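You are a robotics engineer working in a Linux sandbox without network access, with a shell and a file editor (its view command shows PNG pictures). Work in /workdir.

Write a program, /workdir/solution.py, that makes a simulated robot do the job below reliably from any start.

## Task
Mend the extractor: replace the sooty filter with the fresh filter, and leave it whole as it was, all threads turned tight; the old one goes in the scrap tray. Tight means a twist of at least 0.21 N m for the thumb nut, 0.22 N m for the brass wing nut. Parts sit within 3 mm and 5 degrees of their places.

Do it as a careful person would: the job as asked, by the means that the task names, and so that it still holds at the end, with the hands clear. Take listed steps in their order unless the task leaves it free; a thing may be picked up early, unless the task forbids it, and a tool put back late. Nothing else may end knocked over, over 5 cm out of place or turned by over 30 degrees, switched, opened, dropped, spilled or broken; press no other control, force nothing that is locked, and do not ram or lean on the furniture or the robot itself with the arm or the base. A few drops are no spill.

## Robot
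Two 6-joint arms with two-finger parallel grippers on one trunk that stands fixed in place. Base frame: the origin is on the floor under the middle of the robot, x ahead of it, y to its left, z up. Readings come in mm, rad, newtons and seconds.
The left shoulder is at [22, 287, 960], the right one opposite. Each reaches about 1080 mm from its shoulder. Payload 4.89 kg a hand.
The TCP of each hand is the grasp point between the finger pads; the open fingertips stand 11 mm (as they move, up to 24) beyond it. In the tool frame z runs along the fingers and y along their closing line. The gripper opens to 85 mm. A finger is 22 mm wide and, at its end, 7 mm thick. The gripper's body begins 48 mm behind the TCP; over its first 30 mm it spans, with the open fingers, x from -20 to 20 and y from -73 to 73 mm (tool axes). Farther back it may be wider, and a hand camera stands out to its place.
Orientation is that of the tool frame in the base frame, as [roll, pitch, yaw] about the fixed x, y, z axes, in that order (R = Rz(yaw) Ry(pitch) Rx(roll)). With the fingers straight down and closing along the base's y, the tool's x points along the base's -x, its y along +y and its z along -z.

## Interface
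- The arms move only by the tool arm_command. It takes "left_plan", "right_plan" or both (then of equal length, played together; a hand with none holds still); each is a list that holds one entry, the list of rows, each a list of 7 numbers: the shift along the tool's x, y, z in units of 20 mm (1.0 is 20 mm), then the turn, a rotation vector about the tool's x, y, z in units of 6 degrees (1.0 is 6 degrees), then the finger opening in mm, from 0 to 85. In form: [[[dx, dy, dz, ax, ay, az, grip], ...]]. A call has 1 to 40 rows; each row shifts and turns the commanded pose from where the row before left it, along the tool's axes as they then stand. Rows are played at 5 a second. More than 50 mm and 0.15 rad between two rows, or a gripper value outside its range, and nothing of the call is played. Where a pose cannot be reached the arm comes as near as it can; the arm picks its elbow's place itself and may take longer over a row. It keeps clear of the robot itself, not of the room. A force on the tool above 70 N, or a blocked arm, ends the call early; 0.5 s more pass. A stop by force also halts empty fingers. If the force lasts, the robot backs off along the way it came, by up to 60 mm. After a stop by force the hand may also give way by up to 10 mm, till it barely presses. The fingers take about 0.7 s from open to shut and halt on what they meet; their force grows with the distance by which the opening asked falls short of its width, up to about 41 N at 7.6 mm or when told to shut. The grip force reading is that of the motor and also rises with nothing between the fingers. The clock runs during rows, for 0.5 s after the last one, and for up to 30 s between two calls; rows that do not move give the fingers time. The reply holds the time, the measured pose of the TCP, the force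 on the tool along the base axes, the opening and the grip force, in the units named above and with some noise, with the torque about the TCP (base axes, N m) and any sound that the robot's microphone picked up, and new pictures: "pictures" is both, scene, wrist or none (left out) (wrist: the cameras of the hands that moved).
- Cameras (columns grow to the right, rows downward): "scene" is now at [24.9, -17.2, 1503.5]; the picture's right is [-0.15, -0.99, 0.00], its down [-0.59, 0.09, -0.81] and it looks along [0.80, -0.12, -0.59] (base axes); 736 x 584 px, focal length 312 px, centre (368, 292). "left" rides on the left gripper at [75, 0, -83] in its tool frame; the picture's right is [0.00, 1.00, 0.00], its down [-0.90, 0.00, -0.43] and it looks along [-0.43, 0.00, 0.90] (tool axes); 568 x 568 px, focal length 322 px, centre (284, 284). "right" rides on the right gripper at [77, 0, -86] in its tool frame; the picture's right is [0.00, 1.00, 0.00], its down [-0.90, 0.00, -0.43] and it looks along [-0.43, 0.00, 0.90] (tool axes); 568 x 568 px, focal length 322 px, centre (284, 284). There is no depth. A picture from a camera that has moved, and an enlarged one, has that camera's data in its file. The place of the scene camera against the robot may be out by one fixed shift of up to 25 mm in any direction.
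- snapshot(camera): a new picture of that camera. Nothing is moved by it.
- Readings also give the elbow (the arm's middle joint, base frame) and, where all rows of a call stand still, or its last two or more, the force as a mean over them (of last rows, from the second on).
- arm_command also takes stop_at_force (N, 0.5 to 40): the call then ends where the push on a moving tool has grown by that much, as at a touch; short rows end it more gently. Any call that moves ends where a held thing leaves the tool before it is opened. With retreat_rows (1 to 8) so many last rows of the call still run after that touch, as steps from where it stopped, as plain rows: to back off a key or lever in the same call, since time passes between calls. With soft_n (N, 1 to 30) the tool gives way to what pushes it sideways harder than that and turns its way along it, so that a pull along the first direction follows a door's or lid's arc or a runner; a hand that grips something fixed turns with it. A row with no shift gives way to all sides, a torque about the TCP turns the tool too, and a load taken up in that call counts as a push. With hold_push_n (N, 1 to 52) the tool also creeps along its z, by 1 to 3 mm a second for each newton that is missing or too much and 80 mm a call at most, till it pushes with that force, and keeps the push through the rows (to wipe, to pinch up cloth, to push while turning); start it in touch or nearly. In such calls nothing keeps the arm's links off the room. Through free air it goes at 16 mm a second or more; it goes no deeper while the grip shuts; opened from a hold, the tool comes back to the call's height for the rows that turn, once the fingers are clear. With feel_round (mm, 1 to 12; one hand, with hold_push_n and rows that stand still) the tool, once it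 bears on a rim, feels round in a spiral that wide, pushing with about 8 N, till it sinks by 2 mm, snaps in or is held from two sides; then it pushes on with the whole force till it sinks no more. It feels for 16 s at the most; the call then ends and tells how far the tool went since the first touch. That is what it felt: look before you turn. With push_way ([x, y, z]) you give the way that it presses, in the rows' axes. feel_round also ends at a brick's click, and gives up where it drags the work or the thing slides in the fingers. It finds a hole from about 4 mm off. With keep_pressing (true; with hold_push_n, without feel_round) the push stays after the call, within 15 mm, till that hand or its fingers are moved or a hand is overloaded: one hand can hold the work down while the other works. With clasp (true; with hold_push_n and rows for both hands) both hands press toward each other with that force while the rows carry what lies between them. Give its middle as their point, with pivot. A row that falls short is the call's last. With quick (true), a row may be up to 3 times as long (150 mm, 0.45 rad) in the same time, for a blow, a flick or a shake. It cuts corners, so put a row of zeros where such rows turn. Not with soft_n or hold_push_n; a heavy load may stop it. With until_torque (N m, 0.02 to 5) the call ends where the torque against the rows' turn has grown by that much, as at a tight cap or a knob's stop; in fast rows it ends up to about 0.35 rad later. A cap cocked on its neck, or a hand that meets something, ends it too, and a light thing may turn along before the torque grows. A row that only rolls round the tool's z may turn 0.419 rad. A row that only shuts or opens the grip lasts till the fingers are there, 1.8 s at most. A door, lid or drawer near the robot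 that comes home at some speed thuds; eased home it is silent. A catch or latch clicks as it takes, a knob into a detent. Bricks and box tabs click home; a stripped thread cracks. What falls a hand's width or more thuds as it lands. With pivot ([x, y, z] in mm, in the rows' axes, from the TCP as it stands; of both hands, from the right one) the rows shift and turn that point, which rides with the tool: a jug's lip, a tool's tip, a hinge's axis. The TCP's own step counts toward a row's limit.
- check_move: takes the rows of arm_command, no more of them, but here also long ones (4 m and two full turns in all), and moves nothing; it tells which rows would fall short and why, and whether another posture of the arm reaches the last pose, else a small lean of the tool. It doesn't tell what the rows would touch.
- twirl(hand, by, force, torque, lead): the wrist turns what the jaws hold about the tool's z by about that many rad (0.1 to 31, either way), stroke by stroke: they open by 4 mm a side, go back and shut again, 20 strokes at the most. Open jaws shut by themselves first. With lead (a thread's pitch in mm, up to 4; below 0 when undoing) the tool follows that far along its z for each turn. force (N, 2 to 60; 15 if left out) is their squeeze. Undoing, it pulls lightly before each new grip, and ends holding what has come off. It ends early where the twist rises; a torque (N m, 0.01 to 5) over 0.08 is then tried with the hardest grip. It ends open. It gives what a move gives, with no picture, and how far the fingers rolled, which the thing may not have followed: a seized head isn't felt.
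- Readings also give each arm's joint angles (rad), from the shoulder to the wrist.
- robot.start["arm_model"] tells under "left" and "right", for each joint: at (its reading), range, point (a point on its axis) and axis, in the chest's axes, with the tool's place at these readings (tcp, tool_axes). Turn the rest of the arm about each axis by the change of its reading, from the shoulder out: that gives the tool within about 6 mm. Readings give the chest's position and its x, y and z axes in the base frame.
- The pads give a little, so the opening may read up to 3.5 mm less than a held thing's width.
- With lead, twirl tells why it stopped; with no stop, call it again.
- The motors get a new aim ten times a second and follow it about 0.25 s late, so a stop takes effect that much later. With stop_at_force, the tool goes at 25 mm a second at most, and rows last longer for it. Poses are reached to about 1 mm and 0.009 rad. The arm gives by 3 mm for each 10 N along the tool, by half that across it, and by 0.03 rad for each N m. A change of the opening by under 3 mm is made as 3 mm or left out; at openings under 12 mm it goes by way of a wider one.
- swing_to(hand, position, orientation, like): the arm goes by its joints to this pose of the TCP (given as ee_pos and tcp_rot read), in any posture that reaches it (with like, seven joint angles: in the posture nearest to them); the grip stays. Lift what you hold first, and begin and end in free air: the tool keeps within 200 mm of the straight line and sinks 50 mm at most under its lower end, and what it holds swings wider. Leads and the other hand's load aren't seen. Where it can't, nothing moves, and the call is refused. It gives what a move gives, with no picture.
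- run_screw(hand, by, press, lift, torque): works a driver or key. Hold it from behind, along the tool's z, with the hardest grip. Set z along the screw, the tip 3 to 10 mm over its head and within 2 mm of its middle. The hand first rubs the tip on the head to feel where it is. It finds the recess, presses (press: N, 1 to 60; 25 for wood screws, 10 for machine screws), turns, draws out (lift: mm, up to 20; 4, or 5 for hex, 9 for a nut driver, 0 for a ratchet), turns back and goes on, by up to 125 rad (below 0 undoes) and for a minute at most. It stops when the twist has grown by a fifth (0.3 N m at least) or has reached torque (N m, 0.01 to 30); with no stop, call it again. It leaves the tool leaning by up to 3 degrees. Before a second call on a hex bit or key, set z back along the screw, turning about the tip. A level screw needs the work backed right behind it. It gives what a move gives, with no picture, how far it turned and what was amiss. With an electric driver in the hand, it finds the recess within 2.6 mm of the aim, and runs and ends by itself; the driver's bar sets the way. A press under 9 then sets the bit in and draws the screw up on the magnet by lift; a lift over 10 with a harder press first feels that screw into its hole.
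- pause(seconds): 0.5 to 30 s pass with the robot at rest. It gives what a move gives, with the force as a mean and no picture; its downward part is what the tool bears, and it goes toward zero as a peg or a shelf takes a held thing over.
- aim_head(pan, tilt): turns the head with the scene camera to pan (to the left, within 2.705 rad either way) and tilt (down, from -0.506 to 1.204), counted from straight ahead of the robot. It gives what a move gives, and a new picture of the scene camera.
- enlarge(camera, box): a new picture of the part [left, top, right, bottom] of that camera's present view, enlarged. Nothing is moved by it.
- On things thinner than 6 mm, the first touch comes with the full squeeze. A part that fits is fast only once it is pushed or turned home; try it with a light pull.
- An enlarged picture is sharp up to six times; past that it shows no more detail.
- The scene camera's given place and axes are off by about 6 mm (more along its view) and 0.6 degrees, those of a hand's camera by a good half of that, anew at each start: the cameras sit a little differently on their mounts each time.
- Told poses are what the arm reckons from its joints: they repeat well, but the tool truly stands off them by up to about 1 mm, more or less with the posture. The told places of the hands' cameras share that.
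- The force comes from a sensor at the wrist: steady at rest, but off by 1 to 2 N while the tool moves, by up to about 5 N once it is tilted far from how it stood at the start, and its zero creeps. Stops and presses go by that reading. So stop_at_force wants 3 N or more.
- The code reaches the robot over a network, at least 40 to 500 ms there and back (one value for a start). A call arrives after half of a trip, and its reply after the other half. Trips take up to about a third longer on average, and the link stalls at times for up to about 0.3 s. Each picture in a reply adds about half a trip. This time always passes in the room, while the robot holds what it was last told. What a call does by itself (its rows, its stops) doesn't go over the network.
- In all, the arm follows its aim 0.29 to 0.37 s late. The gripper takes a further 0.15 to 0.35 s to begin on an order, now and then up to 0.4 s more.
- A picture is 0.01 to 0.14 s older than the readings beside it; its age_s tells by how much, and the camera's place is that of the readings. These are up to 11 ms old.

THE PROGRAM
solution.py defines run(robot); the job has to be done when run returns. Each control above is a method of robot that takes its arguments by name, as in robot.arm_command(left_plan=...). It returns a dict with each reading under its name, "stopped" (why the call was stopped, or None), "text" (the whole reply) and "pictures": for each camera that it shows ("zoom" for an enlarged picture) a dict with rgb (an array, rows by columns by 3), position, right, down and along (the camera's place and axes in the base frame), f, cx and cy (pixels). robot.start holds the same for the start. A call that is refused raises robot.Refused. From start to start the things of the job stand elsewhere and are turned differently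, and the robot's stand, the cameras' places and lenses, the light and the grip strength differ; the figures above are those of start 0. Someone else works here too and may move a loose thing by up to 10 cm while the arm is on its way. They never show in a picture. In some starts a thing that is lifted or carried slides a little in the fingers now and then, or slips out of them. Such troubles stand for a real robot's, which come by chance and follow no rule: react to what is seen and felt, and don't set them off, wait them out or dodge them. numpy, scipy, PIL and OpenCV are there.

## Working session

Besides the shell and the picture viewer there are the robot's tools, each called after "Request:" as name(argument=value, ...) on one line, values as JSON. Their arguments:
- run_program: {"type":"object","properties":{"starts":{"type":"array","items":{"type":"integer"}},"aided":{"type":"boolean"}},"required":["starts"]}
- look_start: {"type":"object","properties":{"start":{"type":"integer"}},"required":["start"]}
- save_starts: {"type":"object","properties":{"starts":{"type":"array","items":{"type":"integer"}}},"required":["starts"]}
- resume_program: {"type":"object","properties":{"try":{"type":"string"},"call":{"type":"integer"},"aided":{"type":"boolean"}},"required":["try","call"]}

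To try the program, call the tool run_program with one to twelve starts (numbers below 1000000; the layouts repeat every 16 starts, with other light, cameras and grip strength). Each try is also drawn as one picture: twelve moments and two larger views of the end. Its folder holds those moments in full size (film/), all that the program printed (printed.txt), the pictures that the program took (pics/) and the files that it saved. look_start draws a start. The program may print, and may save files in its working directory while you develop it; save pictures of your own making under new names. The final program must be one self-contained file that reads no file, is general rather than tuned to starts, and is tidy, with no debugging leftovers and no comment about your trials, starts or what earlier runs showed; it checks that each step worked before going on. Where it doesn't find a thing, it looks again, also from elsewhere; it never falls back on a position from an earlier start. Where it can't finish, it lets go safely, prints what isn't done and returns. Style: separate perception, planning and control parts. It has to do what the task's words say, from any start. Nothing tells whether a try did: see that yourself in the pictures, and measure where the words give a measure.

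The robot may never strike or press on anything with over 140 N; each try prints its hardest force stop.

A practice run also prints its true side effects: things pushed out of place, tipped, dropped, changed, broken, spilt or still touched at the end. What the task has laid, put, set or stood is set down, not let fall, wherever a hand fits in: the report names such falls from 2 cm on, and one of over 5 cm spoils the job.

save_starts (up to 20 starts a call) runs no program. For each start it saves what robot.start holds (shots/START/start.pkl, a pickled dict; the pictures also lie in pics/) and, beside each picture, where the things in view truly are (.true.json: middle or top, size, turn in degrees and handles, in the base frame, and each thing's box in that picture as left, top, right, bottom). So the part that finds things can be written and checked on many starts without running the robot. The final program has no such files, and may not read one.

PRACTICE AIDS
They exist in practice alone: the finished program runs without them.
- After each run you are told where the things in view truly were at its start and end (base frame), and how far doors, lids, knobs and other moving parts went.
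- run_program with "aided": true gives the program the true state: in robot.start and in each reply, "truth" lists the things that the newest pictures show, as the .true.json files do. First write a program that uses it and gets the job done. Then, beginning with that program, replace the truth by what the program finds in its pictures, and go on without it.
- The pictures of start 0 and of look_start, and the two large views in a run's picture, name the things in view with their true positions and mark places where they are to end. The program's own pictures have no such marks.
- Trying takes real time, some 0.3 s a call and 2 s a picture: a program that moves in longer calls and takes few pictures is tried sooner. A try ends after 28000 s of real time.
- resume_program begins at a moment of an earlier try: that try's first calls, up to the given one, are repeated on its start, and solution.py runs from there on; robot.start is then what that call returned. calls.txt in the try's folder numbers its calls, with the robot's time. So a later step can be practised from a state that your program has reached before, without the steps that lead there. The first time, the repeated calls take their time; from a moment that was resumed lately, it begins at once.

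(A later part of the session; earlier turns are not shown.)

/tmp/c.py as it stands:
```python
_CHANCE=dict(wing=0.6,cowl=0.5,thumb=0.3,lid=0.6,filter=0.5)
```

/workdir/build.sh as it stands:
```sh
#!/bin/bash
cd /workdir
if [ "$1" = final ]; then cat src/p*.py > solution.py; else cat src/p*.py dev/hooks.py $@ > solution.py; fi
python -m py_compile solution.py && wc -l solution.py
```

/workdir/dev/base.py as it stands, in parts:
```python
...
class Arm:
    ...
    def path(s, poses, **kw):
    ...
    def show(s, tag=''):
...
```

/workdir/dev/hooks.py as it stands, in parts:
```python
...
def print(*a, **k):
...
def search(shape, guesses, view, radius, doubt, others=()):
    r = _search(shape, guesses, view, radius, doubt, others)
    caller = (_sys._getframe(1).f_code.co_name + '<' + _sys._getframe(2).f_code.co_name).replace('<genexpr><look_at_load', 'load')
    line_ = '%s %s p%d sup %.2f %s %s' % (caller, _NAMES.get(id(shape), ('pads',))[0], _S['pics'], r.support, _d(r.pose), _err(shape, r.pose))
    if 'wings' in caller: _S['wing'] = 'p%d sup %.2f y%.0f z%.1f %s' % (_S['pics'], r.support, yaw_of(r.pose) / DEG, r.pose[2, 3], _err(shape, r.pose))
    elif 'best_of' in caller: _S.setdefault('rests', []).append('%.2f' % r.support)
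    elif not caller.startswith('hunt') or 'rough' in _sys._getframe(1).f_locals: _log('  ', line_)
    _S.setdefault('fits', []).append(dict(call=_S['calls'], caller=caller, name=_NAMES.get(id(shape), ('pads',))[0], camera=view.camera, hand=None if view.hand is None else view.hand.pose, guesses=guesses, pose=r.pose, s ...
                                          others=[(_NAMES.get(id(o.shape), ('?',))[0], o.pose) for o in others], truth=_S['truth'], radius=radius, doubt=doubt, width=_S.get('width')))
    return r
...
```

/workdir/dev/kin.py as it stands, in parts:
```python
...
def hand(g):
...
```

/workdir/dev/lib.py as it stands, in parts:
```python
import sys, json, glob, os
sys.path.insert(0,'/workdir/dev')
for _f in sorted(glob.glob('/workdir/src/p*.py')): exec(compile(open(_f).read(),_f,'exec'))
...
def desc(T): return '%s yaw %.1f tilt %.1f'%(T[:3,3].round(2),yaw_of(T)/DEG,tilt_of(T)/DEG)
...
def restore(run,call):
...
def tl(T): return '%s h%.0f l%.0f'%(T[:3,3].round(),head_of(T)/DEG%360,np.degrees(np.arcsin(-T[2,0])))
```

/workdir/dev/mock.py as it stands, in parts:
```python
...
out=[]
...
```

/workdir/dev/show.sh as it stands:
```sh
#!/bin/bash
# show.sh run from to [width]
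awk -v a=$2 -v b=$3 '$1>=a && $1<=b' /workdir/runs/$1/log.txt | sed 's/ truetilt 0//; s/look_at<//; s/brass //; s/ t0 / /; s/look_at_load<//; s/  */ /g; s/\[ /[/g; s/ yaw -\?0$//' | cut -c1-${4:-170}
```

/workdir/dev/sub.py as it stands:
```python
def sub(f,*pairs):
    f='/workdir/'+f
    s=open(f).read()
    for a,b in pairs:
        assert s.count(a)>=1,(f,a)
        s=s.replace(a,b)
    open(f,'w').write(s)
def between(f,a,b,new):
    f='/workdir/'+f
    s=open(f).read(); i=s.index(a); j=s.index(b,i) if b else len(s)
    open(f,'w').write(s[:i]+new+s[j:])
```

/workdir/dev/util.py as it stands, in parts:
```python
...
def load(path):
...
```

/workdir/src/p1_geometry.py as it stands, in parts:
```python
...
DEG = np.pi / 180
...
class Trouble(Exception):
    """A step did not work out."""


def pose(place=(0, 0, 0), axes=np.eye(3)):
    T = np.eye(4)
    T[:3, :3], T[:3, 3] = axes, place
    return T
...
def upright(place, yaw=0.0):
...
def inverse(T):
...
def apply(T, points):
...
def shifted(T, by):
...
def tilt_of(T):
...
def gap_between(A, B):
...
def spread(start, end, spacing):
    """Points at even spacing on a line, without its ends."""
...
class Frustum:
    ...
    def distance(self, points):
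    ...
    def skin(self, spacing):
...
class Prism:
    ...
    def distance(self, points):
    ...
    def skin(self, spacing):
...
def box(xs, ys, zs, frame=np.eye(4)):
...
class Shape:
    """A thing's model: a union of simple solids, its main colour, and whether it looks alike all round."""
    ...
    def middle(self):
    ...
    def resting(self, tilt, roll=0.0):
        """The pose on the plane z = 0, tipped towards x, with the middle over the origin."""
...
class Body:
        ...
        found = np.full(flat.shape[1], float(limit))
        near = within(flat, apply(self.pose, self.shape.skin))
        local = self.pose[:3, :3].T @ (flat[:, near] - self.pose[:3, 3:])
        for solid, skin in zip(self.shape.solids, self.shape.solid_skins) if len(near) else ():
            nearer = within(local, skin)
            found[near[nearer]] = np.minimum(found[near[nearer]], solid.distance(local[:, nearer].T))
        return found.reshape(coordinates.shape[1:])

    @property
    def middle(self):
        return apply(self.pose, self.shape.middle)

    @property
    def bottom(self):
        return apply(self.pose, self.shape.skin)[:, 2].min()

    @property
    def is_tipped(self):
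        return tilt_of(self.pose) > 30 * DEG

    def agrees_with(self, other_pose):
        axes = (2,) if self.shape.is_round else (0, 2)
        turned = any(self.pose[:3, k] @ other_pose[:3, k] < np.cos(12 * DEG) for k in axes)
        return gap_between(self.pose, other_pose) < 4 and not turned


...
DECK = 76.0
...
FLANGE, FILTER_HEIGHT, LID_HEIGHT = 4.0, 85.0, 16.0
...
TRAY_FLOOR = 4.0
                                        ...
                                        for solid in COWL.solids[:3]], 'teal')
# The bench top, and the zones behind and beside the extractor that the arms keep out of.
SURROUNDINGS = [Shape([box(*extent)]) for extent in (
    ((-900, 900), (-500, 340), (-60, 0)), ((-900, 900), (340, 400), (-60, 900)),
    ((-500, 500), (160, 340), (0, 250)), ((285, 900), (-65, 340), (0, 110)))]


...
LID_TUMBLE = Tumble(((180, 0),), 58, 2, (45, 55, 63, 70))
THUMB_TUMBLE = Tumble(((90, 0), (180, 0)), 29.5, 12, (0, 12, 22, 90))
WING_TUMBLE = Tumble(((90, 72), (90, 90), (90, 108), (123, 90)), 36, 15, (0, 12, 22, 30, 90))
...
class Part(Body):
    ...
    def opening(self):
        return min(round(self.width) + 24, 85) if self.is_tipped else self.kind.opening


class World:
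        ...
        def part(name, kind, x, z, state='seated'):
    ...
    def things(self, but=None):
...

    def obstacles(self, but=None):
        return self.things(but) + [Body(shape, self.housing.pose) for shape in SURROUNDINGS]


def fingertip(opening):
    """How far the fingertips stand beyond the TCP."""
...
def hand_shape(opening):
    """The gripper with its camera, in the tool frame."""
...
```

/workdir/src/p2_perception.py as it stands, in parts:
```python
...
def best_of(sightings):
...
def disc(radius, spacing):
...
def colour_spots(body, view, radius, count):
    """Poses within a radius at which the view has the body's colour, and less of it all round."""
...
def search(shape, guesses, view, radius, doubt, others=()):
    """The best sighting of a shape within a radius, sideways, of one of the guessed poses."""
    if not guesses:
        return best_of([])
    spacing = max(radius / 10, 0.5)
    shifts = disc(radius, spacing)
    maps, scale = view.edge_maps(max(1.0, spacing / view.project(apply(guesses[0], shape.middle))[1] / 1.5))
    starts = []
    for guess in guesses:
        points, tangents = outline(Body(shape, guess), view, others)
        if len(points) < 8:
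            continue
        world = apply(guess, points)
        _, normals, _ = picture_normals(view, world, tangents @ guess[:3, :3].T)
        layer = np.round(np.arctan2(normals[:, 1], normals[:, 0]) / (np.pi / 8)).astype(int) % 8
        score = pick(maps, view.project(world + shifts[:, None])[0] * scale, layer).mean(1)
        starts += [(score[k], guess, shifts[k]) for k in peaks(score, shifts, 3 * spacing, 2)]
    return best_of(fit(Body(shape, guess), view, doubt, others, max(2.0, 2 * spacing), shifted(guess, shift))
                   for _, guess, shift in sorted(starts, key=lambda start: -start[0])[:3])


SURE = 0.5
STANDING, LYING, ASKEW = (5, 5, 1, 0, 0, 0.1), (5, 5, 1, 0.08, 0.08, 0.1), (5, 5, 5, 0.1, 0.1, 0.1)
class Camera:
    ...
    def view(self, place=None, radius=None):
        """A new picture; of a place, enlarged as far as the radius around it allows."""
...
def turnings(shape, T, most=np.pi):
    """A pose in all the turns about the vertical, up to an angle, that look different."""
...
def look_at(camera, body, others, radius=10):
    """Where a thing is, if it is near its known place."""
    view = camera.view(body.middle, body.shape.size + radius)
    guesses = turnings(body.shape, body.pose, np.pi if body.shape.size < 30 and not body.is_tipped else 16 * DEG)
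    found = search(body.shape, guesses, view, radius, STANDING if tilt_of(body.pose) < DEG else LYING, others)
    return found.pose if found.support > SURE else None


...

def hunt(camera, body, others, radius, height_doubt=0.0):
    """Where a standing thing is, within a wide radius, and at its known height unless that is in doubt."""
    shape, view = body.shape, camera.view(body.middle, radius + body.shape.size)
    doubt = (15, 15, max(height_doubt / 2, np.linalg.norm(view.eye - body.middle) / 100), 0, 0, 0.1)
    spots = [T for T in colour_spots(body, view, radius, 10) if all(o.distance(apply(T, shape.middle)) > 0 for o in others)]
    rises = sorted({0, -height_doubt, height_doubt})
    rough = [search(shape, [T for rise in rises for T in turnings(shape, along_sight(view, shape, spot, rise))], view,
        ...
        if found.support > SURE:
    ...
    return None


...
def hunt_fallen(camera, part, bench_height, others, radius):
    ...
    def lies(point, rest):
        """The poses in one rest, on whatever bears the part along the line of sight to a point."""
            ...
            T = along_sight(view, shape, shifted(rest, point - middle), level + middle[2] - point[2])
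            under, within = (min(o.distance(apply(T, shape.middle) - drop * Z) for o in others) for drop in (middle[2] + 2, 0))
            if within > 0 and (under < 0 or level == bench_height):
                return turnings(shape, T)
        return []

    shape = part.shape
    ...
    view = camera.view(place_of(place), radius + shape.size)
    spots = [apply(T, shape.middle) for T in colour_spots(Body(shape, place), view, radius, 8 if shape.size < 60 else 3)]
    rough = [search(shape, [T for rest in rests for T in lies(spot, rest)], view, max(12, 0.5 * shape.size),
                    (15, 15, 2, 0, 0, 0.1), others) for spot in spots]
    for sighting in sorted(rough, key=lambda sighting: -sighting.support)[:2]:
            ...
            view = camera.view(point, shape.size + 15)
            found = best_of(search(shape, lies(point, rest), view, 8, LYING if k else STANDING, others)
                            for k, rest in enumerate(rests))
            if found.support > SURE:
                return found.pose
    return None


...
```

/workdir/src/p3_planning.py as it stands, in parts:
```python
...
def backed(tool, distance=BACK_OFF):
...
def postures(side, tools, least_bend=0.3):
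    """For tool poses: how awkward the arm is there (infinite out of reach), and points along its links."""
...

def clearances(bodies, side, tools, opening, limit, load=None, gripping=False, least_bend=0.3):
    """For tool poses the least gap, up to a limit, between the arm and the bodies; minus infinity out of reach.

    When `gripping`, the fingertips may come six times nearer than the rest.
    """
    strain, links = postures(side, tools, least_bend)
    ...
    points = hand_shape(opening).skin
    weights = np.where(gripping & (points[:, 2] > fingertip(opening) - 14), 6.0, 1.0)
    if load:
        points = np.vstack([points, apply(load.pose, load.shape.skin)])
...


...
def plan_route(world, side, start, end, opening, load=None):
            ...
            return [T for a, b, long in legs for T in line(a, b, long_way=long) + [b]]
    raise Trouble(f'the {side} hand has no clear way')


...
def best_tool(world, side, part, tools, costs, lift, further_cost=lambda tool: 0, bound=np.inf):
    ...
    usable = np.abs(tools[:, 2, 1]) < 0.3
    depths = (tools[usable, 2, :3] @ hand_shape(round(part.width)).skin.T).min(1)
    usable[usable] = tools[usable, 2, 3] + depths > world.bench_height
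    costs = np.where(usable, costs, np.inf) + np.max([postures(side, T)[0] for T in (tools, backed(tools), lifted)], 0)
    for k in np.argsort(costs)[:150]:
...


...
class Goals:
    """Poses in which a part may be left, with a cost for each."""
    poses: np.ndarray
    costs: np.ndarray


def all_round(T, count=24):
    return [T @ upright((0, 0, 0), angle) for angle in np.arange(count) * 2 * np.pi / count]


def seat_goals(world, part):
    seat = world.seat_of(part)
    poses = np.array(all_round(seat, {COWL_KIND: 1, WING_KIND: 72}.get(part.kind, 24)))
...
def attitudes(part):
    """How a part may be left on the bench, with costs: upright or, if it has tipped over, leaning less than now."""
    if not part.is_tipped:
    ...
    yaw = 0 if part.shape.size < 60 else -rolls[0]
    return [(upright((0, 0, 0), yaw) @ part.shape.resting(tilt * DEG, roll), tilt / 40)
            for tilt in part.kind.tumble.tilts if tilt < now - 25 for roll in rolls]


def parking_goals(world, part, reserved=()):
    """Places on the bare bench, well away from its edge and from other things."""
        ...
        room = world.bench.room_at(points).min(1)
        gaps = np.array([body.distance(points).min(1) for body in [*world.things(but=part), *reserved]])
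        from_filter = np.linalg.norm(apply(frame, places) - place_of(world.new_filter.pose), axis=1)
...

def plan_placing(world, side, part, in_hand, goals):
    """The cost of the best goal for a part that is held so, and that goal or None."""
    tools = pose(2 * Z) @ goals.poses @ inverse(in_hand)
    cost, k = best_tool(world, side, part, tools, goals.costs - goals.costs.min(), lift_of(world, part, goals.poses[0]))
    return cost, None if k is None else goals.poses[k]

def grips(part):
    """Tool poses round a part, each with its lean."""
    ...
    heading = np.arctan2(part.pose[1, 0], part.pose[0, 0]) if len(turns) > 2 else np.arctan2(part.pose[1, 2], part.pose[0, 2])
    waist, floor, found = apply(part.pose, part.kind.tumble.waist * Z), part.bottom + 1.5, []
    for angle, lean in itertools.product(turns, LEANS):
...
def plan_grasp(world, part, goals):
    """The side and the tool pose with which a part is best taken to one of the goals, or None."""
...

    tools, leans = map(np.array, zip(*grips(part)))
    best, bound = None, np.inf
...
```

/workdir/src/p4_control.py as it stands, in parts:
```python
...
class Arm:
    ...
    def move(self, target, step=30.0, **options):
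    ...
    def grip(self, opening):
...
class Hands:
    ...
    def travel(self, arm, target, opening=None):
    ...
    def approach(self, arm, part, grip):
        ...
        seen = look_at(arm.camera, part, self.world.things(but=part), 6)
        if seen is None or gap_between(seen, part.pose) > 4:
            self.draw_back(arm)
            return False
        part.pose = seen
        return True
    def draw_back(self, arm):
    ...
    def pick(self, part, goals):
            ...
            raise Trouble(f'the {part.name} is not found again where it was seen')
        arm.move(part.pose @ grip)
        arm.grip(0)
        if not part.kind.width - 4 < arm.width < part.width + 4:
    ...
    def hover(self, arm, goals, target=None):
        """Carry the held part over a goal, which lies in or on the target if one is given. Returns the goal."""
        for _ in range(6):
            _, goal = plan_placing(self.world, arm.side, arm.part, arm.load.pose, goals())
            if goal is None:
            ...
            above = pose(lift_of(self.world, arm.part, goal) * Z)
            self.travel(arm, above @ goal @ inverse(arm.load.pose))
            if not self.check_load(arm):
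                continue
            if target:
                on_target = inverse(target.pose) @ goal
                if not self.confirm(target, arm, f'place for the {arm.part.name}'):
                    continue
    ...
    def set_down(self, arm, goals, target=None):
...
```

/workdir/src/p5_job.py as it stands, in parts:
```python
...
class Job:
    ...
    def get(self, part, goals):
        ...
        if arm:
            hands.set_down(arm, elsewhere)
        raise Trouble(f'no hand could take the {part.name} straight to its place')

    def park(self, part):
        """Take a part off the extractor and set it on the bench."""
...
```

```bash
cd /workdir; cat > /tmp/e.py <<'EOF'
import sys; sys.path.insert(0,'/workdir/dev')
from sub import *
G,P,L,C,J=['src/p%s.py'%n for n in('1_geometry','2_perception','3_planning','4_control','5_job')]
sub(G,
('''    """A step did not work out."""
''','''    """A step did not work out."""


class NoWay(Trouble):
    """An arm has no clear way to a pose."""
'''),
('''# The bench top, and the zones behind and beside the extractor that the arms keep out of.
SURROUNDINGS = [Shape([box(*extent)]) for extent in (
    ((-900, 900), (-500, 340), (-60, 0)), ((-900, 900), (340, 400), (-60, 900)),
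    ((-500, 500), (160, 340), (0, 250)), ((285, 900), (-65, 340), (0, 110)))]
''','''# The bench top, and the zones behind and beside the extractor that the arms keep out of.
BENCH_TOP = Shape([box((-900, 900), (-500, 340), (-60, 0))])
KEEP_OUT = [Shape([box(*extent)]) for extent in (
    ((-900, 900), (340, 400), (-60, 900)), ((-500, 500), (160, 340), (0, 250)), ((285, 900), (-65, 340), (0, 110)))]
'''),
('''    def obstacles(self, but=None):
        return self.things(but) + [Body(shape, self.housing.pose) for shape in SURROUNDINGS]
''','''    def zones(self):
        return [Body(shape, self.housing.pose) for shape in KEEP_OUT]

    def obstacles(self, but=None):
        return [*self.things(but), *self.zones(), Body(BENCH_TOP, self.housing.pose)]
'''))
sub(P,
('''def hunt(camera, body, others''','''def stands_free(view, body, others):
    """Whether a body could be where it is said to be, and be seen there."""
    points = np.vstack([apply(body.pose, body.shape.core), spread(body.middle, view.eye, 4)])
    return all(other.distance(points).min() > -1 for other in others)


def hunt(camera, body, others'''),
('''    spots = [T for T in colour_spots(body, view, radius, 10) if all(o.distance(apply(T, shape.middle)) > 0 for o in others)]
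''','''    spots = [T for T in colour_spots(body, view, radius, 10) if all(o.distance(apply(T, shape.middle)) > 0 for o in others)]
'''),
('''            under, within = (min(o.distance(apply(T, shape.middle) - drop * Z) for o in others) for drop in (middle[2] + 2, 0))
            if within > 0 and (under < 0 or level == bench_height):
                return turnings(shape, T)
        return []
''','''            underneath = apply(T, shape.middle) - (middle[2] + 2) * Z
            if level == bench_height or any(other.distance(underneath) < 0 for other in others):
                return [T for T in turnings(shape, T) if stands_free(view, Body(shape, T), others)]
'''),
('''            found = best_of(search(shape, lies(point, rest), view, 8, LYING if k else STANDING, others)
                            for k, rest in enumerate(rests))
            if found.support > SURE:
''','''            found = best_of(search(shape, lies(point, rest), view, 8, LYING if k else STANDING, others)
                            for k, rest in enumerate(rests))
            if found.support > SURE and stands_free(view, Body(shape, shifted(found.pose, 3 * Z)), others):
'''),
('''                    (15, 15, 2, 0, 0, 0.1), others) for spot in spots]''','''                    (15, 15, 1, 0, 0, 0.1), others) for spot in spots]'''),
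('''view, radius, 8 if shape.size < 60 else 3)]
    rough = [search(shape, [T for rest''','''view, radius, 10 if shape.size < 60 else 4)]
    rough = [search(shape, [T for rest'''))
sub(L,
("raise Trouble(f'the {side} hand has no clear way')","raise NoWay(f'the {side} hand has no clear way')"),
('''    costs: np.ndarray
''','''    costs: np.ndarray

    def without(self, shunned):
        """The goals that are unlike all the shunned poses."""
        keep = np.ones(len(self.costs), bool)
        for T in shunned:
            keep &= (np.abs(self.poses - T)[:, :3] > (0.3, 0.3, 0.3, 50)).any((1, 2))
        return Goals(self.poses[keep], self.costs[keep])
'''),
('[*world.things(but=part), *reserved]','[*world.things(but=part), *world.zones(), *reserved]'),
('''    tools = pose(2 * Z) @ goals.poses @ inverse(in_hand)
''','''    if not len(goals.poses):
        return np.inf, None
    tools = pose(2 * Z) @ goals.poses @ inverse(in_hand)
'''),
('def grips(part):','def grips(world, part):'),('zip(*grips(part))','zip(*grips(world, part))'),
('part.bottom + 1.5, []','max(part.bottom, world.bench_height) + 1.5, []'))
sub(C,
('''        for _ in range(6):
            _, goal = plan_placing(self.world, arm.side, arm.part, arm.load.pose, goals())''','''        cut_off = []
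        for _ in range(8):
            _, goal = plan_placing(self.world, arm.side, arm.part, arm.load.pose, goals().without(cut_off))'''),
('''            self.travel(arm, above @ goal @ inverse(arm.load.pose))
''','''            try:
                self.travel(arm, above @ goal @ inverse(arm.load.pose))
            except NoWay:
                cut_off.append(goal)
                continue
'''))
sub(J,
('''            hands.set_down(arm, elsewhere)
''','''            hands.set_down(arm, elsewhere)
        elif part not in world.mounted_parts:
            part.state = 'lost'
'''))
EOF
python /tmp/e.py; sed -n '/^def hunt_fallen/,/^def look_at_load/p' src/p2_perception.py; ./build.sh /tmp/c.py dev/inject.py; cd dev;  OMP_NUM_THREADS=1 timeout 500 python mock.py "[7,10]"
```

```text
def hunt_fallen(camera, part, bench_height, others, radius):
    """Where and how a part lies that has fallen on the bench, into the tray or on the extractor."""
    def lies(point, rest):
        """The poses in one rest, on whatever bears the part along the line of sight to a point."""
        middle = apply(rest, shape.middle)
        for level in bench_height + np.array([DECK + FLANGE, DECK, TRAY_FLOOR, 0]):
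            T = along_sight(view, shape, shifted(rest, point - middle), level + middle[2] - point[2])
            underneath = apply(T, shape.middle) - (middle[2] + 2) * Z
            if level == bench_height or any(other.distance(underneath) < 0 for other in others):
                return [T for T in turnings(shape, T) if stands_free(view, Body(shape, T), others)]

    shape = part.shape
    rests = [shape.resting(tilt * DEG, roll * DEG) for tilt, roll in ((0, 0), *part.kind.tumble.rests)]
    place = pose((*part.middle[:2], bench_height))
    view = camera.view(place_of(place), radius + shape.size)
    spots = [apply(T, shape.middle) for T in colour_spots(Body(shape, place), view, radius, 10 if shape.size < 60 else 4)]
    rough = [search(shape, [T for rest in rests for T in lies(spot, rest)], view, max(12, 0.5 * shape.size),
                    (15, 15, 1, 0, 0, 0.1), others) for spot in spots]
    for sighting in sorted(rough, key=lambda sighting: -sighting.support)[:2]:
        if sighting.support > SURE / 2:
            point = apply(sighting.pose, shape.middle)
            view = camera.view(point, shape.size + 15)
            found = best_of(search(shape, lies(point, rest), view, 8, LYING if k else STANDING, others)
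                            for k, rest in enumerate(rests))
            if found.support > SURE and stands_free(view, Body(shape, shifted(found.pose, 3 * Z)), others):
                return found.pose
    return None


def look_at_load(camera, load, most_swing):
1928 solution.py
7 (769, 104) |p:rig U(r W56 l-63) r h95 l-63 [ 220 -200] |p:lef U(l W114 l15) l h155 l15 [   0 -200] |p:cow l h165 l22 [-180 -180] |p:thu U(l W180 l-0) l h155 l-0 [ -20 -140] |p:lid r h180 l30 [ 280 -160] |s:soo l h180 l15 [-215    0] |f:fre l h165 l8  |f:lid r h210 l22  |t:thu l h165 l8  T(l W180 l-0 a1 hold26) |f:cow l h165 l22  |t:lef l h168 l15  T(l W114 l15 a102 hold39) |t:rig r h103 l-42  T(r W56 l-63 a85 hold-2) 19s
10 (663, -2) |p:rig U(r W106 l15) r h215 l15 [-160 -160] |p:lef U(l W114 l15) l h155 l15 [-240 -140] |p:cow r h210 l22 [ 240 -180] |p:thu U(r W180 l-0) r h215 l-0 [ -80 -200] |p:lid l h150 l-0 [-220 -200] |s:soo l h165 l8 [-215    0] |f:fre r h210 l-0  |f:lid l h150 l-0  |t:thu l h150 l-0  T(r W180 l-0 a144 hold63) |f:cow r h180 l22  |t:lef l h158 l15  T(l W114 l15 a112 hold29) |t:rig r h328 l15  T(r W106 l15 a114 hold19) 28s
```

```bash
cd /workdir; cat > /tmp/e.py <<'EOF'
import sys; sys.path.insert(0,'/workdir/dev')
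from sub import *
G,P,L,C,J=['src/p%s.py'%n for n in('1_geometry','2_perception','3_planning','4_control','5_job')]
between(P,'def stands_free(','def hunt(','''def likeliest(sightings, shape, view, others):
    """The sightings, best first, at which a shape would neither stand within other things nor be hidden by them."""
    def is_free(T):
        points = np.vstack([apply(T, shape.core) + 2 * Z, spread(apply(T, shape.middle), view.eye, 4)])
        return all(other.distance(points).min() > -1 for other in others)

    return sorted((found for found in sightings if found.support > SURE / 2 and is_free(found.pose)),
                  key=lambda found: -found.support)


''')
sub(P,
('''    for sighting in sorted(rough, key=lambda sighting: -sighting.support)[:2]:
        view = camera.view(apply(sighting.pose, shape.middle), shape.size + 15)''','''    for sighting in likeliest(rough, shape, view, others)[:2]:
        view = camera.view(apply(sighting.pose, shape.middle), shape.size + 15)'''),
('''(middle[2] + 2) * Z
            if level == bench_height or any(other.distance(underneath) < 0 for other in others):
                return [T for T in turnings(shape, T) if stands_free(view, Body(shape, T), others)]
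''','''(middle[2] + 1.5) * Z
            if level == bench_height or any(other.distance(underneath) < 1 for other in others):
                return turnings(shape, T)
'''))
between(P,'''    for sighting in sorted(rough, key=lambda sighting: -sighting.support)[:2]:
        if sighting''','def look_at_load','''    for sighting in likeliest(rough, shape, view, others)[:2]:
        point = apply(sighting.pose, shape.middle)
        view = camera.view(point, shape.size + 15)
        close = [search(shape, lies(point, rest), view, 8, LYING if k else STANDING, others) for k, rest in enumerate(rests)]
        found = best_of(likeliest(close, shape, view, others))
        if found.support > SURE:
            return found.pose
    return None


''')
sub(P,('''    if not guesses:
        return best_of([])
''',''))
sub('dev/hooks.py',("elif 'best_of' in caller:","elif caller.startswith('hunt_fallen') and 'point' in _sys._getframe(1).f_locals:"))
EOF
python /tmp/e.py; ./build.sh /tmp/c.py dev/inject.py
```

```text
1929 solution.py
```

Request:
run_program(starts=[18,21,25,26,17], aided=true)

```text
start 18: the program ran to its end; ended at 502 s after 220 calls; force stops 0; side effects: fume wing0 is still touched; picture: runs/040_start18/film.png
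truly, at the start (base frame, mm): fresh filter middle [526.0, -155.0, 942.0], turned 43.0 degrees; intake cowl middle [627.0, 33.0, 1062.0], turned -45.0 degrees; brass wing nut middle [569.0, 92.0, 990.0], turned -45.0 degrees; brass wing nut middle [686.0, -25.0, 990.0], turned -45.0 degrees; fume scrap top [475.0, 185.0, 904.0], turned -45.0 degrees; extractor housing middle [627.0, 33.0, 995.0], turned -45.0 degrees; scrap tray middle [475.0, 185.0, 915.0], turned -45.0 degrees
truly, at the end (base frame, mm): fresh filter middle [526.0, -155.0, 942.0], turned 43.0 degrees; intake cowl middle [627.0, 33.0, 1062.0], turned -45.0 degrees; brass wing nut middle [331.0, -450.0, 1266.0], turned -86.0 degrees; brass wing nut middle [695.0, -264.0, 910.0], turned -162.0 degrees; fume scrap top [475.0, 185.0, 904.0], turned -45.0 degrees
truly, parts that move: left workbench drawer slides from 0 (shut) to 415 (open) mm: 0 at the start, 0 to 0 on the way, 0 at the end
Stopped: the right hand cannot bring the left wing nut to its place. Not done: park the left wing nut, park the cowl, park the thumb nut, park the lid, scrap the sooty filter, fit the fresh filter, fit the lid, tighten the thumb nut, fit the cowl, tighten the left wing nut, tighten the right wing nut.
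END real 429 pics 65

start 21: the program ran to its end; ended at 710 s after 274 calls; force stops 0; side effects: none; picture: runs/040_start21/film.png
truly, at the start (base frame, mm): fresh filter middle [539.0, -130.0, 942.0], turned -59.0 degrees; intake cowl middle [698.0, -38.0, 1062.0], turned -45.0 degrees; brass wing nut middle [639.0, 21.0, 990.0], turned -45.0 degrees; brass wing nut middle [757.0, -96.0, 990.0], turned -45.0 degrees; fume scrap top [571.0, 92.0, 904.0], turned 137.0 degrees
truly, at the end (base frame, mm): fresh filter middle [539.0, -130.0, 942.0], turned -59.0 degrees; intake cowl middle [698.0, -38.0, 1062.0], turned -45.0 degrees; brass wing nut middle [556.0, -130.0, 995.0], turned -6.0 degrees; brass wing nut middle [442.0, -10.0, 910.0], turned 46.0 degrees; fume scrap top [571.0, 92.0, 904.0], turned 137.0 degrees
truly, parts that move: left workbench drawer slides from 0 (shut) to 415 (open) mm: 0 at the start, 0 to 0 on the way, 0 at the end
Stopped: no hand could take the left wing nut straight to its place. Not done: park the left wing nut, park the cowl, park the thumb nut, park the lid, scrap the sooty filter, fit the fresh filter, fit the lid, tighten the thumb nut, fit the cowl, tighten the left wing nut, tighten the right wing nut.
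END real 619 pics 94

start 25: the program ran to its end; ended at 591 s after 228 calls; force stops 0; side effects: none; picture: runs/040_start25/film.png
truly, at the start (base frame, mm): fresh filter middle [763.0, -89.0, 942.0], turned 179.0 degrees; intake cowl middle [627.0, 33.0, 1062.0], turned -45.0 degrees; brass wing nut middle [569.0, 92.0, 990.0], turned -45.0 degrees; brass wing nut middle [686.0, -26.0, 990.0], turned -45.0 degrees; fume scrap top [475.0, 185.0, 904.0], turned -45.0 degrees; scrap tray middle [475.0, 185.0, 915.0], turned -45.0 degrees; extractor housing middle [627.0, 33.0, 995.0], turned -45.0 degrees
truly, at the end (base frame, mm): fresh filter middle [763.0, -89.0, 942.0], turned 179.0 degrees; intake cowl middle [627.0, 33.0, 1062.0], turned -45.0 degrees; brass wing nut middle [521.0, 171.0, 914.0], turned 21.0 degrees; brass wing nut middle [614.0, -180.0, 910.0], turned -165.0 degrees; fume scrap top [475.0, 185.0, 904.0], turned -45.0 degrees
truly, parts that move: left workbench drawer slides from 0 (shut) to 415 (open) mm: 0 at the start, 0 to 0 on the way, 0 at the end
Stopped: no hand could take the left wing nut straight to its place. Not done: park the left wing nut, park the cowl, park the thumb nut, park the lid, scrap the sooty filter, fit the fresh filter, fit the lid, tighten the thumb nut, fit the cowl, tighten the left wing nut, tighten the right wing nut.
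END real 490 pics 73

start 26: the program ran to its end; ended at 1880 s after 806 calls; force stops 0; side effects: none; picture: runs/040_start26/film.png
truly, at the start (base frame, mm): fresh filter middle [574.0, -89.0, 942.0], turned 145.0 degrees; intake cowl middle [663.0, -2.0, 1062.0], turned -45.0 degrees; brass wing nut middle [604.0, 56.0, 990.0], turned -45.0 degrees; brass wing nut middle [721.0, -61.0, 990.0], turned -45.0 degrees; fume scrap top [511.0, 150.0, 904.0], turned -45.0 degrees; scrap tray middle [511.0, 150.0, 915.0], turned -45.0 degrees; leaflet middle [737.0, 283.0, 1020.0], turned -45.0 degrees; extractor housing middle [663.0, -2.0, 995.0], turned -45.0 degrees
truly, at the end (base frame, mm): fresh filter middle [662.0, -1.0, 1018.0], turned 153.0 degrees; intake cowl middle [662.0, -2.0, 1062.0], turned -45.0 degrees; brass wing nut middle [603.0, 56.0, 990.0], turned -46.0 degrees; brass wing nut middle [720.0, -61.0, 990.0], turned 19.0 degrees; sooty filter middle [509.0, 149.0, 946.0], turned -26.0 degrees; fume scrap top [511.0, 150.0, 904.0], turned -45.0 degrees
truly, parts that move: left workbench drawer slides from 0 (shut) to 415 (open) mm: 0 at the start, 0 to 0 on the way, 0 at the end
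END real 1389 pics 198

start 17: the program ran to its end; ended at 930 s after 381 calls; force stops 0; side effects: none; picture: runs/040_start17/film.png
truly, at the start (base frame, mm): fresh filter middle [642.0, -129.0, 942.0], turned -119.0 degrees; intake cowl middle [698.0, 33.0, 1062.0], turned -45.0 degrees; brass wing nut middle [639.0, 92.0, 990.0], turned -45.0 degrees; brass wing nut middle [757.0, -26.0, 990.0], turned -45.0 degrees; fume scrap top [546.0, 185.0, 904.0], turned -45.0 degrees; scrap tray middle [546.0, 185.0, 915.0], turned -45.0 degrees; leaflet middle [785.0, 326.0, 1020.0], turned -45.0 degrees; extractor housing middle [698.0, 33.0, 995.0], turned -45.0 degrees
truly, at the end (base frame, mm): 
truly, parts that move: left workbench drawer slides from 0 (shut) to 415 (open) mm: 0 at the start, 0 to 0 on the way, 0 at the end
Stopped: no hand could take the thumb nut straight to its place. Not done: park the thumb nut, park the lid, scrap the sooty filter, fit the fresh filter, fit the lid, tighten the thumb nut, fit the cowl, tighten the left wing nut, tighten the right wing nut.
END real 767 pics 126
```

```bash
cd /workdir; cat > dev/ev.sh <<'EOF'
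#!/bin/bash
for r in "$@"; do echo "--- $r"; /workdir/dev/show.sh $r 0 9000 165 | grep "DROPPED\|LOCATED\|>>>\|Error" | grep -v "dropped\|is tight\|Stopped" | awk '{k=$3 $4 $5 $6 $7 $8; if(k!=p && k!=q)print; q=p; p=k}' | sed 's/Trying again: //; s/ straight to its place//' | head -${N:-14}; done
EOF
chmod +x dev/ev.sh; N=9 dev/ev.sh 040_start18 040_start21 040_start25 040_start17;  N=30 dev/ev.sh 040_start26
```

```text
--- 040_start18
 245.1 #115 DROPPED right wing nut [696.4 -263.2 910. ] y-165 ab [260. -160. 9.]
 248.6 #119 LOCATED right wing nut loose p39 [695. -263.1 900.2] y18 ab [258. -161. 10.] true [-0. -0.9 -0.7] tilt 0 0.78 0.39 0.38 0.39 0.32
 459.2 #205 DROPPED left wing nut [543.8 75.9 1050.4] y-22 ab [-88. -28. 149.]
 462.8 #209 LOCATED left wing nut fallen p62 [532.7 58.2 991.1] y-66 t126 ab [-87. -56. 84.] true [0.4 0.5 -1.9] tilt 127 0.30 0.32 0.38 0.37 0.54
 493.9 #219 >>> the right hand cannot bring the left wing nut to its place.
--- 040_start21
 256.1 #112 DROPPED right wing nut [707.6 -119.4 1022.3] y-37 ab [66. -52. 122.]
 260.0 #116 LOCATED right wing nut fallen p38 [707.5 -120.9 976.2] y-26 ab [67. -53. 87.] true [1.5 1.9 -0.7] tilt 0 0.76 0.46 0.43 0.44 0.34
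 515.8 #218 DROPPED left wing nut [556.9 -129.6 1050.1] y-17 ab [-34. -165. 150.]
 529.9 #225 LOCATED left wing nut fallen p67 [559.8 -131.9 980.4] y-5 ab [-30. -165. 91.] true [-3.8 1.9 4.1] tilt 0 0.25 0.28 0.31 0.30 0.27 0.67 0.40 0.33 0.41 0.4
 529.9 #225 >>> no hand could take the left wing nut.
 562.3 #234 LOCATED left wing nut fallen p72 [558.6 -130.5 980.4] y-4 ab [-32. -164. 91.] true [-2.6 0.5 4.1] tilt 0 0.39 0.43 0.29 0.41 0.28 0.62 0.37 0.36 0.42 0.4
 590.7 #243 LOCATED left wing nut fallen p77 [558.5 -130.4 980.8] y-4 ab [-32. -164. 91.] true [-2.5 0.4 3.7] tilt 0 0.40 0.42 0.30 0.34 0.30 0.67 0.40 0.38 0.42 0.4
 602.3 #247 LOCATED left wing nut fallen p79 [558.8 -130.5 980.6] y-5 ab [-32. -164. 91.] true [-2.8 0.5 3.9] tilt 0 0.67 0.43 0.35 0.36 0.40
 625.7 #254 LOCATED left wing nut fallen p83 [559.6 -131.9 980.4] y-4 ab [-30. -165. 91.] true [-3.6 1.9 4.1] tilt 0 0.32 0.49 0.40 0.47 0.26 0.66 0.41 0.31 0.32 0.3
--- 040_start25
 495.8 #199 DROPPED left wing nut [459.9 121. 1009.6] y-21 ab [-182. -57. 109.]
 499.9 #203 LOCATED left wing nut fallen p61 [521.3 171.3 903.9] y17 ab [-174. 22. 14.] true [-0.3 -0.3 -0.4] tilt 0 0.56 0.49 0.51 0.53 0.56
 499.9 #203 >>> no hand could take the left wing nut.
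 512.0 #207 LOCATED left wing nut fallen p63 [519.4 171.2 917.4] y77 t122 ab [-167. 25. 11.] true [-7.1 1.9 2.3] tilt 0 0.55 0.44 0.48 0.49 0.60
 524.7 #211 LOCATED left wing nut fallen p65 [521.1 171.2 904.4] y16 ab [-174. 22. 14.] true [-0.1 -0.2 -0.9] tilt 0 0.57 0.48 0.45 0.46 0.55
 536.9 #215 LOCATED left wing nut fallen p67 [519.9 171.1 917.5] y69 t123 ab [-167. 25. 11.] true [-7.4 2.5 2.2] tilt 0 0.52 0.43 0.42 0.47 0.55
 548.3 #219 LOCATED left wing nut fallen p69 [519.8 171.3 917.9] y74 t125 ab [-167. 25. 11.] true [-7.1 2. 2.2] tilt 0 0.51 0.39 0.42 0.46 0.53
 561.6 #223 LOCATED left wing nut fallen p71 [521.3 171.2 904.3] y16 ab [-174. 22. 14.] true [-0.3 -0.2 -0.8] tilt 0 0.53 0.39 0.47 0.41 0.50
 578.7 #227 LOCATED left wing nut fallen p73 [521.3 171. 904.3] y15 ab [-174. 22. 14.] true [-0.3 -0. -0.8] tilt 0 0.53 0.41 0.39 0.44 0.51
--- 040_start17
 484.3 #230 DROPPED left wing nut [573.4 -34.7 907.4] y-15 ab [-43. -136. 8.]
 487.9 #234 LOCATED left wing nut loose p70 [573.3 -34.9 899.7] y-11 ab [-43. -137. 10.] true [-1.3 -0.1 -0.2] tilt 0 0.85 0.40 0.36 0.40 0.26
 508.1 #243 DROPPED cowl [697.6 32.6 996.5] y-44 ab [-2. -1. 97.]
 511.9 #246 LOCATED cowl fallen p73 [697.8 33. 976.5] y-44 ab [-2. -0. 163.] true [-0.4 0.2 -0.5] tilt 0
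 696.1 #307 DROPPED thumb nut [530.6 9. 1030.8] y-165 ab [-104. -135. 131.]
 699.2 #311 LOCATED thumb nut fallen p81 [535.1 -143.4 914.4] y16 t90 ab [11. -233. 14.] none 0.28 0.68 0.23
 699.2 #311 >>> no hand could take the thumb nut.
 710.8 #315 LOCATED thumb nut fallen p83 [562.5 -165.5 915. ] y20 t90 ab [45. -229. 15.] none 0.23 0.76 0.17
 720.5 #319 LOCATED thumb nut fallen p85 [589.1 -187.5 914.9] y-161 t90 ab [72. -242. 15.] none 0.20 0.57 0.18
--- 040_start26
 475.9 #213 DROPPED left wing nut [379.7 56.5 970.6] y-15 ab [-241. -160. 71.]
 479.8 #217 LOCATED left wing nut loose p70 [379.2 55.4 899. ] y-5 ab [-240. -161. 10.] true [-0.2 1.6 0.5] tilt 0 0.79 0.31 0.33 0.38 0.36
 517.9 #228 DROPPED cowl [703. -267. 1121.7] y-45 ab [217. -161. 222.]
 521.6 #232 LOCATED cowl loose p74 [701.1 -260.4 900. ] y-49 ab [211. -158. 86.] true [-0.1 -2.6 0. ] tilt 0 0.75 0.37 0.35 0.35
 790.8 #328 >>> the fresh filter slipped out of the fingers.
 795.3 #332 LOCATED fresh filter loose p93 [573.3 -90.5 900.4] y0 ab [-1. -123. 43.] true [0.7 1.5 -0.9] tilt 0 0.78 0.45
1123.9 #472 DROPPED cowl [701.3 -261.8 956.2] y-49 ab [210. -155. 56.]
1127.8 #476 LOCATED cowl loose p115 [702.5 -260.5 900.9] y-48 ab [210. -153. 87.] true [-0.5 -1.5 -0.9] tilt 0 0.73 0.40 0.36 0.36
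1210.5 #507 DROPPED left wing nut [379.2 56.3 986.9] y-5 ab [-241. -160. 87.]
1214.4 #511 LOCATED left wing nut loose p125 [378.8 54.6 899.3] y20 ab [-240. -161. 10.] true [0.2 1.4 0.2] tilt 0 0.77 0.34 0.33 0.33 0.37
1248.0 #522 LOCATED left wing nut loose p130 [466.8 16.8 899.7] y26 ab [-151. -126. 10.] true [-1.8 -1.8 -0.2] tilt 0 0.59 0.37 0.40 0.46 0.39
1536.9 #656 DROPPED right wing nut [426.3 -38.6 965.8] y-135 ab [-141. -194. 66.]
1540.6 #660 LOCATED right wing nut fallen p160 [458.1 -51.8 908.1] y20 t90 ab [-99. -181. 8.] true [-0.9 -1.2 -0.1] tilt 90 0.31 0.67 0.41 0.39 0.45
1569.9 #668 >>> the grip on the right wing nut failed.
1577.2 #674 LOCATED right wing nut fallen p165 [453.2 -34.5 908.7] y-36 t90 ab [-120. -181. 9.] true [0.4 1.7 -0.6] tilt 90 0.34 0.86 0.72 0.63 0.47
1627.8 #693 LOCATED right wing nut loose p171 [641.3 -204.4 899.8] y-29 ab [128. -158. 10.] true [-0.3 0.4 -0.3] tilt 0 0.57 0.31 0.30 0.30 0.29
1627.8 #693 >>> no hand could take the right wing nut.
1874.5 #805 >>> The filter is replaced and the extractor is closed.
```

```bash
cd /workdir; ls runs/040_start17/state_3* runs/040_start18/state_2*; dev/show.sh 040_start18 463 494 150; dev/show.sh 040_start26 1541 1578 150; cat > /tmp/t.py <<'EOF'
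import sys,time; sys.path.insert(0,'/workdir/dev')
from lib import *
w,S=restore('040_start17',315)
n=w.thumb_nut; n.state='fallen'; t=time.time(); g=parking_goals(w,n); print(time.time()-t)
for T,l in grips(w,n):
  for side in ('right',):
    st=[postures(side,X_[None])[0][0] for X_ in (T,backed(T),shifted(T,65*Z))]; t=time.time()
    if np.isfinite(st).all(): print(side,tl(T),np.round(st[0],1),clearances(w.obstacles(n),side,T[None],n.opening,12,gripping=True),clearances(w.obstacles(n),side,T[None],30,12,gripping=True),clearances([n],side,T[None],n.opening,4,gripping=True),'%.2f'%plan_placing(w,side,n,inverse(T)@n.pose,g)[0],'%.1f'%(time.time()-t))
print(desc(n.pose),n.pose[:3,2])
EOF
OMP_NUM_THREADS=1 python /tmp/t.py
```

```text
runs/040_start17/state_307.pkl
runs/040_start17/state_311.pkl
runs/040_start17/state_315.pkl
runs/040_start17/state_328.pkl
runs/040_start17/state_348.pkl
runs/040_start17/state_360.pkl
runs/040_start17/state_368.pkl
runs/040_start18/state_205.pkl
runs/040_start18/state_219.pkl
 478.0 #210 travel left [350. 450. 1260.] h180 l-0 off 1.0
 482.9 #211 travel right [505.4 49. 1051. ] h199 l15 off 0.4
 482.9 #212 confirm wing nut p63 sup 0.74 [531.9 58.5 990.5] y-65 t124 ERR [-1.2 -0.4 1.6] yaw 2 truetilt 127
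 487.0 #215 approach wing nut p64 sup 0.80 [534.1 58.8 989.1] y-72 t124 ERR [1. -0.4 0.2] yaw -5 truetilt 127
 493.9 #219 load wing nut p65 sup 0.75 [534.4 58.7 1054.8] y-71 t124 ERR [0.3 0.6 -0. ] yaw -5 truetilt 126
 493.9 #219 load wing nut p65 sup 0.75 [534.4 58.7 1054.8] y-71 t124 ERR [0.3 0.6 -0. ] yaw -5 truetilt 126
 493.9 #219 >>> Trying again: the right hand cannot bring the left wing nut to its place.
 493.9 #219 >>> Trying again: the right hand cannot bring the left wing nut to its place.
 493.9 #219 >>> Trying again: the right hand cannot bring the left wing nut to its place.
 493.9 #219 >>> Trying again: the right hand cannot bring the left wing nut to its place.
 493.9 #219 >>> Trying again: the right hand cannot bring the left wing nut to its place.
 493.9 #219 >>> Trying again: the right hand cannot bring the left wing nut to its place.
1554.9 #661 travel right [350. -450. 1260.] h180 l-0 off 1.4
1562.1 #662 travel left [481.9 -80. 973.9] h130 l-20 off 2.2
1562.1 #663 confirm wing nut p161 sup 0.88 [457.3 -54.5 908.7] y17 t90 ERR [-0.1 -1.7 0.7] yaw -21 truetilt 90
1566.3 #666 approach wing nut p162 sup 0.83 [457.4 -54.4 908. ] y17 t90 ERR [-0. -1.6 0. ] yaw -21 truetilt 90
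1569.9 #668 >>> Trying again: the grip on the right wing nut failed.
1577.2 #671 travel left [480.5 -83.2 973.9] h129 l-20 off 0.6
1577.2 #672 confirm wing nut p163 sup 0.14 [463.9 -57.7 907.8] y33 t89 ERR [21.4 -20.9 0. ] yaw 47 truetilt 90
1577.2 #674 LOCATED right wing nut fallen p165 [453.2 -34.5 908.7] y-36 t90 ab [-120. -181. 9.] true [0.4 1.7 -0.6] tilt 90 0.34 0.86 0.72 0.63 0.47
0.02319502830505371
right [ 574. -161.  930.] h200 l-0 0.0 [12.] [12.] [4.] inf 0.1
right [ 572. -162.  930.] h200 l8 0.0 [12.] [12.] [4.] inf 0.0
right [ 570. -163.  929.] h200 l15 0.0 [12.] [12.] [4.] inf 0.0
right [ 569. -163.  929.] h200 l22 0.0 [12.] [12.] [4.] inf 0.0
right [ 567. -164.  928.] h200 l30 0.0 [12.] [12.] [4.] inf 0.0
right [ 578. -160.  929.] h200 l-20 0.0 [-4.01] [-4.01] [4.] 0.72 0.0
right [ 581. -159.  928.] h200 l-30 0.0 [-5.28] [-5.28] [4.] 0.58 0.0
right [ 583. -158.  927.] h200 l-42 0.0 [-5.48] [-5.48] [4.] 0.38 0.0
right [ 585. -157.  924.] h200 l-55 0.0 [-5.49] [-5.49] [4.] 0.38 0.1
[ 562.47 -165.54  914.98] yaw 20.2 tilt 89.8 [0.94 0.35 0.  ]
```

```bash
cd /workdir; cat > /tmp/e.py <<'EOF'
import sys; sys.path.insert(0,'/workdir/dev')
from sub import *
G,P,L,C,J=['src/p%s.py'%n for n in('1_geometry','2_perception','3_planning','4_control','5_job')]
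sub(G,
('29.5, 12, (0, 12, 22, 90))','29.5, 12, (0, 12, 22, 30, 90))'),
('''    def agrees_with(self, other_pose):''','''    @property
    def may_roll(self):
        return self.shape.is_round and abs(self.pose[2, 2]) < 0.3

    def agrees_with(self, other_pose):'''),
('''other_pose) < 4 and not turned''','''other_pose) < (40 if self.may_roll else 4) and not turned'''),
('min(round(self.width) + 24, 85) if','min(round(self.width) + (40 if self.may_roll else 24), 85) if'))
sub(P,
('np.array([DECK + FLANGE, DECK, TRAY_FLOOR, 0])','np.array([FILTER_HEIGHT, DECK + FLANGE, DECK, TRAY_FLOOR, 0])'),
('''            underneath = apply(T, shape.middle) - (middle[2] + 1.5) * Z
            if level == bench_height or any(other.distance(underneath) < 1 for other in others):
''','''            underneath = apply(T, shape.middle) - (middle[2] + 1.5) * Z + disc(4, 4)
            if level == bench_height or any(other.distance(underneath).min() < 1 for other in others):
'''),
('''    view = camera.view(body.middle, body.shape.size + radius)
    guesses''','''    radius = 40 if body.may_roll else radius
    view = camera.view(body.middle, body.shape.size + radius)
    guesses'''))
sub(L,
('''    depths = (tools[usable, 2, :3] @ hand_shape(round(part.width)).skin.T).min(1)
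    usable[usable] = tools[usable, 2, 3] + depths > world.bench_height
''','''    points = hand_shape(round(part.width)).skin
    heights = tools[usable, 2, :3] @ points.T + tools[usable, 2, 3:] - world.bench_height
    usable[usable] = (heights * tip_weights(points, round(part.width))).min(1) >= 4
'''),
('''def clearances(bodies''','''def tip_weights(points, opening):
    """At a grip the fingertips may come six times nearer to things than the rest of the hand."""
    return np.where(points[:, 2] > fingertip(opening) - 14, 6.0, 1.0)


def clearances(bodies'''),
('''minus infinity out of reach.

    When `gripping`, the fingertips may come six times nearer than the rest.
    """''','''minus infinity out of reach."""'''),
('''    weights = np.where(gripping & (points[:, 2] > fingertip(opening) - 14), 6.0, 1.0)
''','''    weights = tip_weights(points, opening) if gripping else np.ones(len(points))
'''),
('''upright or, if it has tipped over, leaning less than now."""''','''upright, or if it has tipped over, as little tilted as may be."""'''),
('''    return [(upright((0, 0, 0), yaw) @ part.shape.resting(tilt * DEG, roll), tilt / 40)
            for tilt in part.kind.tumble.tilts if tilt < now - 25 for roll in rolls]
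''','''    tilts = [(tilt, tilt / 40) for tilt in part.kind.tumble.tilts if tilt < now - 25] + [(now, 6)]
    return [(upright((0, 0, 0), yaw) @ part.shape.resting(tilt * DEG, roll), cost) for tilt, cost in tilts for roll in rolls]
'''))
sub(C,
('''        if seen is None or gap_between(seen, part.pose) > 4:
            self.draw_back(arm)
            return False
''','''        if seen is None or gap_between(seen, part.pose) > (15 if part.may_roll else 4):
            self.draw_back(arm)
            return False
'''),
('''        arm.move(part.pose @ grip)
        arm.grip(0)''','''        arm.move(part.pose @ grip, 4)
        arm.grip(0)'''))
EOF
python /tmp/e.py; cat > /tmp/t.py <<'EOF'
import sys,time; sys.path.insert(0,'/workdir/dev')
from lib import *
def show(w,n):
    t=time.time(); g=parking_goals(w,n); p=plan_grasp(w,n,g); t=time.time()-t
    if p is None: return print(n.name,'NONE %.1f'%t)
    ih=inverse(p[1])@n.pose; c,goal=plan_placing(w,p[0],n,ih,g)
    print(n.name,'%.0f'%(tilt_of(n.pose)/DEG),p[0],tl(p[1]),'->',tl(goal@inverse(ih)),'tilt %.0f %.1fs'%(tilt_of(goal)/DEG,t))
w,S=restore('040_start17',315); n=w.thumb_nut; n.state='fallen'; show(w,n)
w,S=restore('037_start1',333)
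rng=np.random.default_rng(0)
for n in (w.thumb_nut,w.lid,w.wing_nuts[1],w.new_filter,w.cowl):
  old=n.pose
  for tilt,roll in n.kind.tumble.rests:
    for k in range(2):
        n.pose=upright((*old[:2,3],900),rng.uniform(0,6.3))@n.shape.resting(tilt*DEG,roll*DEG); n.state='fallen'; show(w,n)
  n.pose=old; n.state='loose'
EOF
OMP_NUM_THREADS=1 python /tmp/t.py
```

```text
thumb nut 90 left [ 574. -161.  930.] h20 l-0 -> [513. -46. 922.] h75 l-60 tilt 30 1.5s
thumb nut 90 right [ 529. -110.  930.] h230 l-0 -> [ 774. -331.  923.] h105 l-60 tilt 30 2.4s
thumb nut 90 right [ 530. -104.  930.] h97 l-0 -> [ 774. -331.  923.] h105 l-60 tilt 30 1.5s
thumb nut 180 right [ 524. -109.  929.] h195 l30 -> [ 776. -338.  923.] h105 l-60 tilt 90 54.6s
thumb nut 180 right [ 524. -108.  929.] h186 l30 -> [ 776. -338.  923.] h105 l-60 tilt 90 54.1s
lid 180 right [ 823. -242.  923.] h54 l-55 -> [ 797. -301.  934.] h165 l55 tilt 70 2.2s
lid 180 right [ 824. -242.  923.] h59 l-55 -> [ 797. -301.  934.] h165 l55 tilt 70 2.4s
left wing nut 90 right [566. -42. 928.] h219 l15 -> [ 790. -322.  925.] h105 l-63 tilt 12 2.0s
left wing nut 90 right [572. -46. 928.] h83 l-20 -> [548. -33. 930.] h225 l48 tilt 22 2.4s
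left wing nut 90 right [565. -39. 928.] h196 l15 -> [ 790. -322.  925.] h105 l-63 tilt 12 1.8s
left wing nut 90 right [577. -38. 926.] h338 l-0 -> [ 789. -318.  927.] h105 l-60 tilt 30 0.9s
left wing nut 90 right [575. -41. 926.] h294 l-0 -> [ 789. -318.  927.] h105 l-60 tilt 30 1.1s
left wing nut 90 left [579. -37. 927.] h1 l8 -> [555. -35. 929.] h75 l-52 tilt 30 1.8s
left wing nut 123 right [575. -40. 926.] h129 l-0 -> [554. -28. 926.] h225 l33 tilt 90 1.2s
left wing nut 123 right [577. -36. 926.] h192 l-0 -> [554. -28. 926.] h225 l33 tilt 90 1.3s
fresh filter 90 right [ 641. -143.  939.] h263 l-0 -> [ 632. -214.  962.] h105 l-80 tilt 10 0.4s
fresh filter 90 right [ 650. -116.  939.] h243 l-20 -> [ 764. -290.  965.] h165 l60 tilt 10 0.6s
cowl 96 left [465. -21. 954.] h312 l-0 -> [ 414.   22. 1058.] h75 l-84 tilt 0 0.2s
cowl 96 left [348.  13. 954.] h195 l-0 -> [ 414.   22. 1058.] h75 l-84 tilt 0 0.0s
cowl 96 left [395. 100. 951.] h108 l-0 -> [ 417.   50. 1058.] h90 l-84 tilt 0 0.3s
cowl 96 left [353.  65. 951.] h153 l-0 -> [ 417.   50. 1058.] h90 l-84 tilt 0 0.1s
cowl 96 right [492.  46. 953.] h190 l-20 -> [ 406.   31. 1062.] h195 l76 tilt 0 0.3s
cowl 96 right [471.  86. 953.] h225 l-20 -> [ 406.   31. 1062.] h195 l76 tilt 0 0.3s
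```

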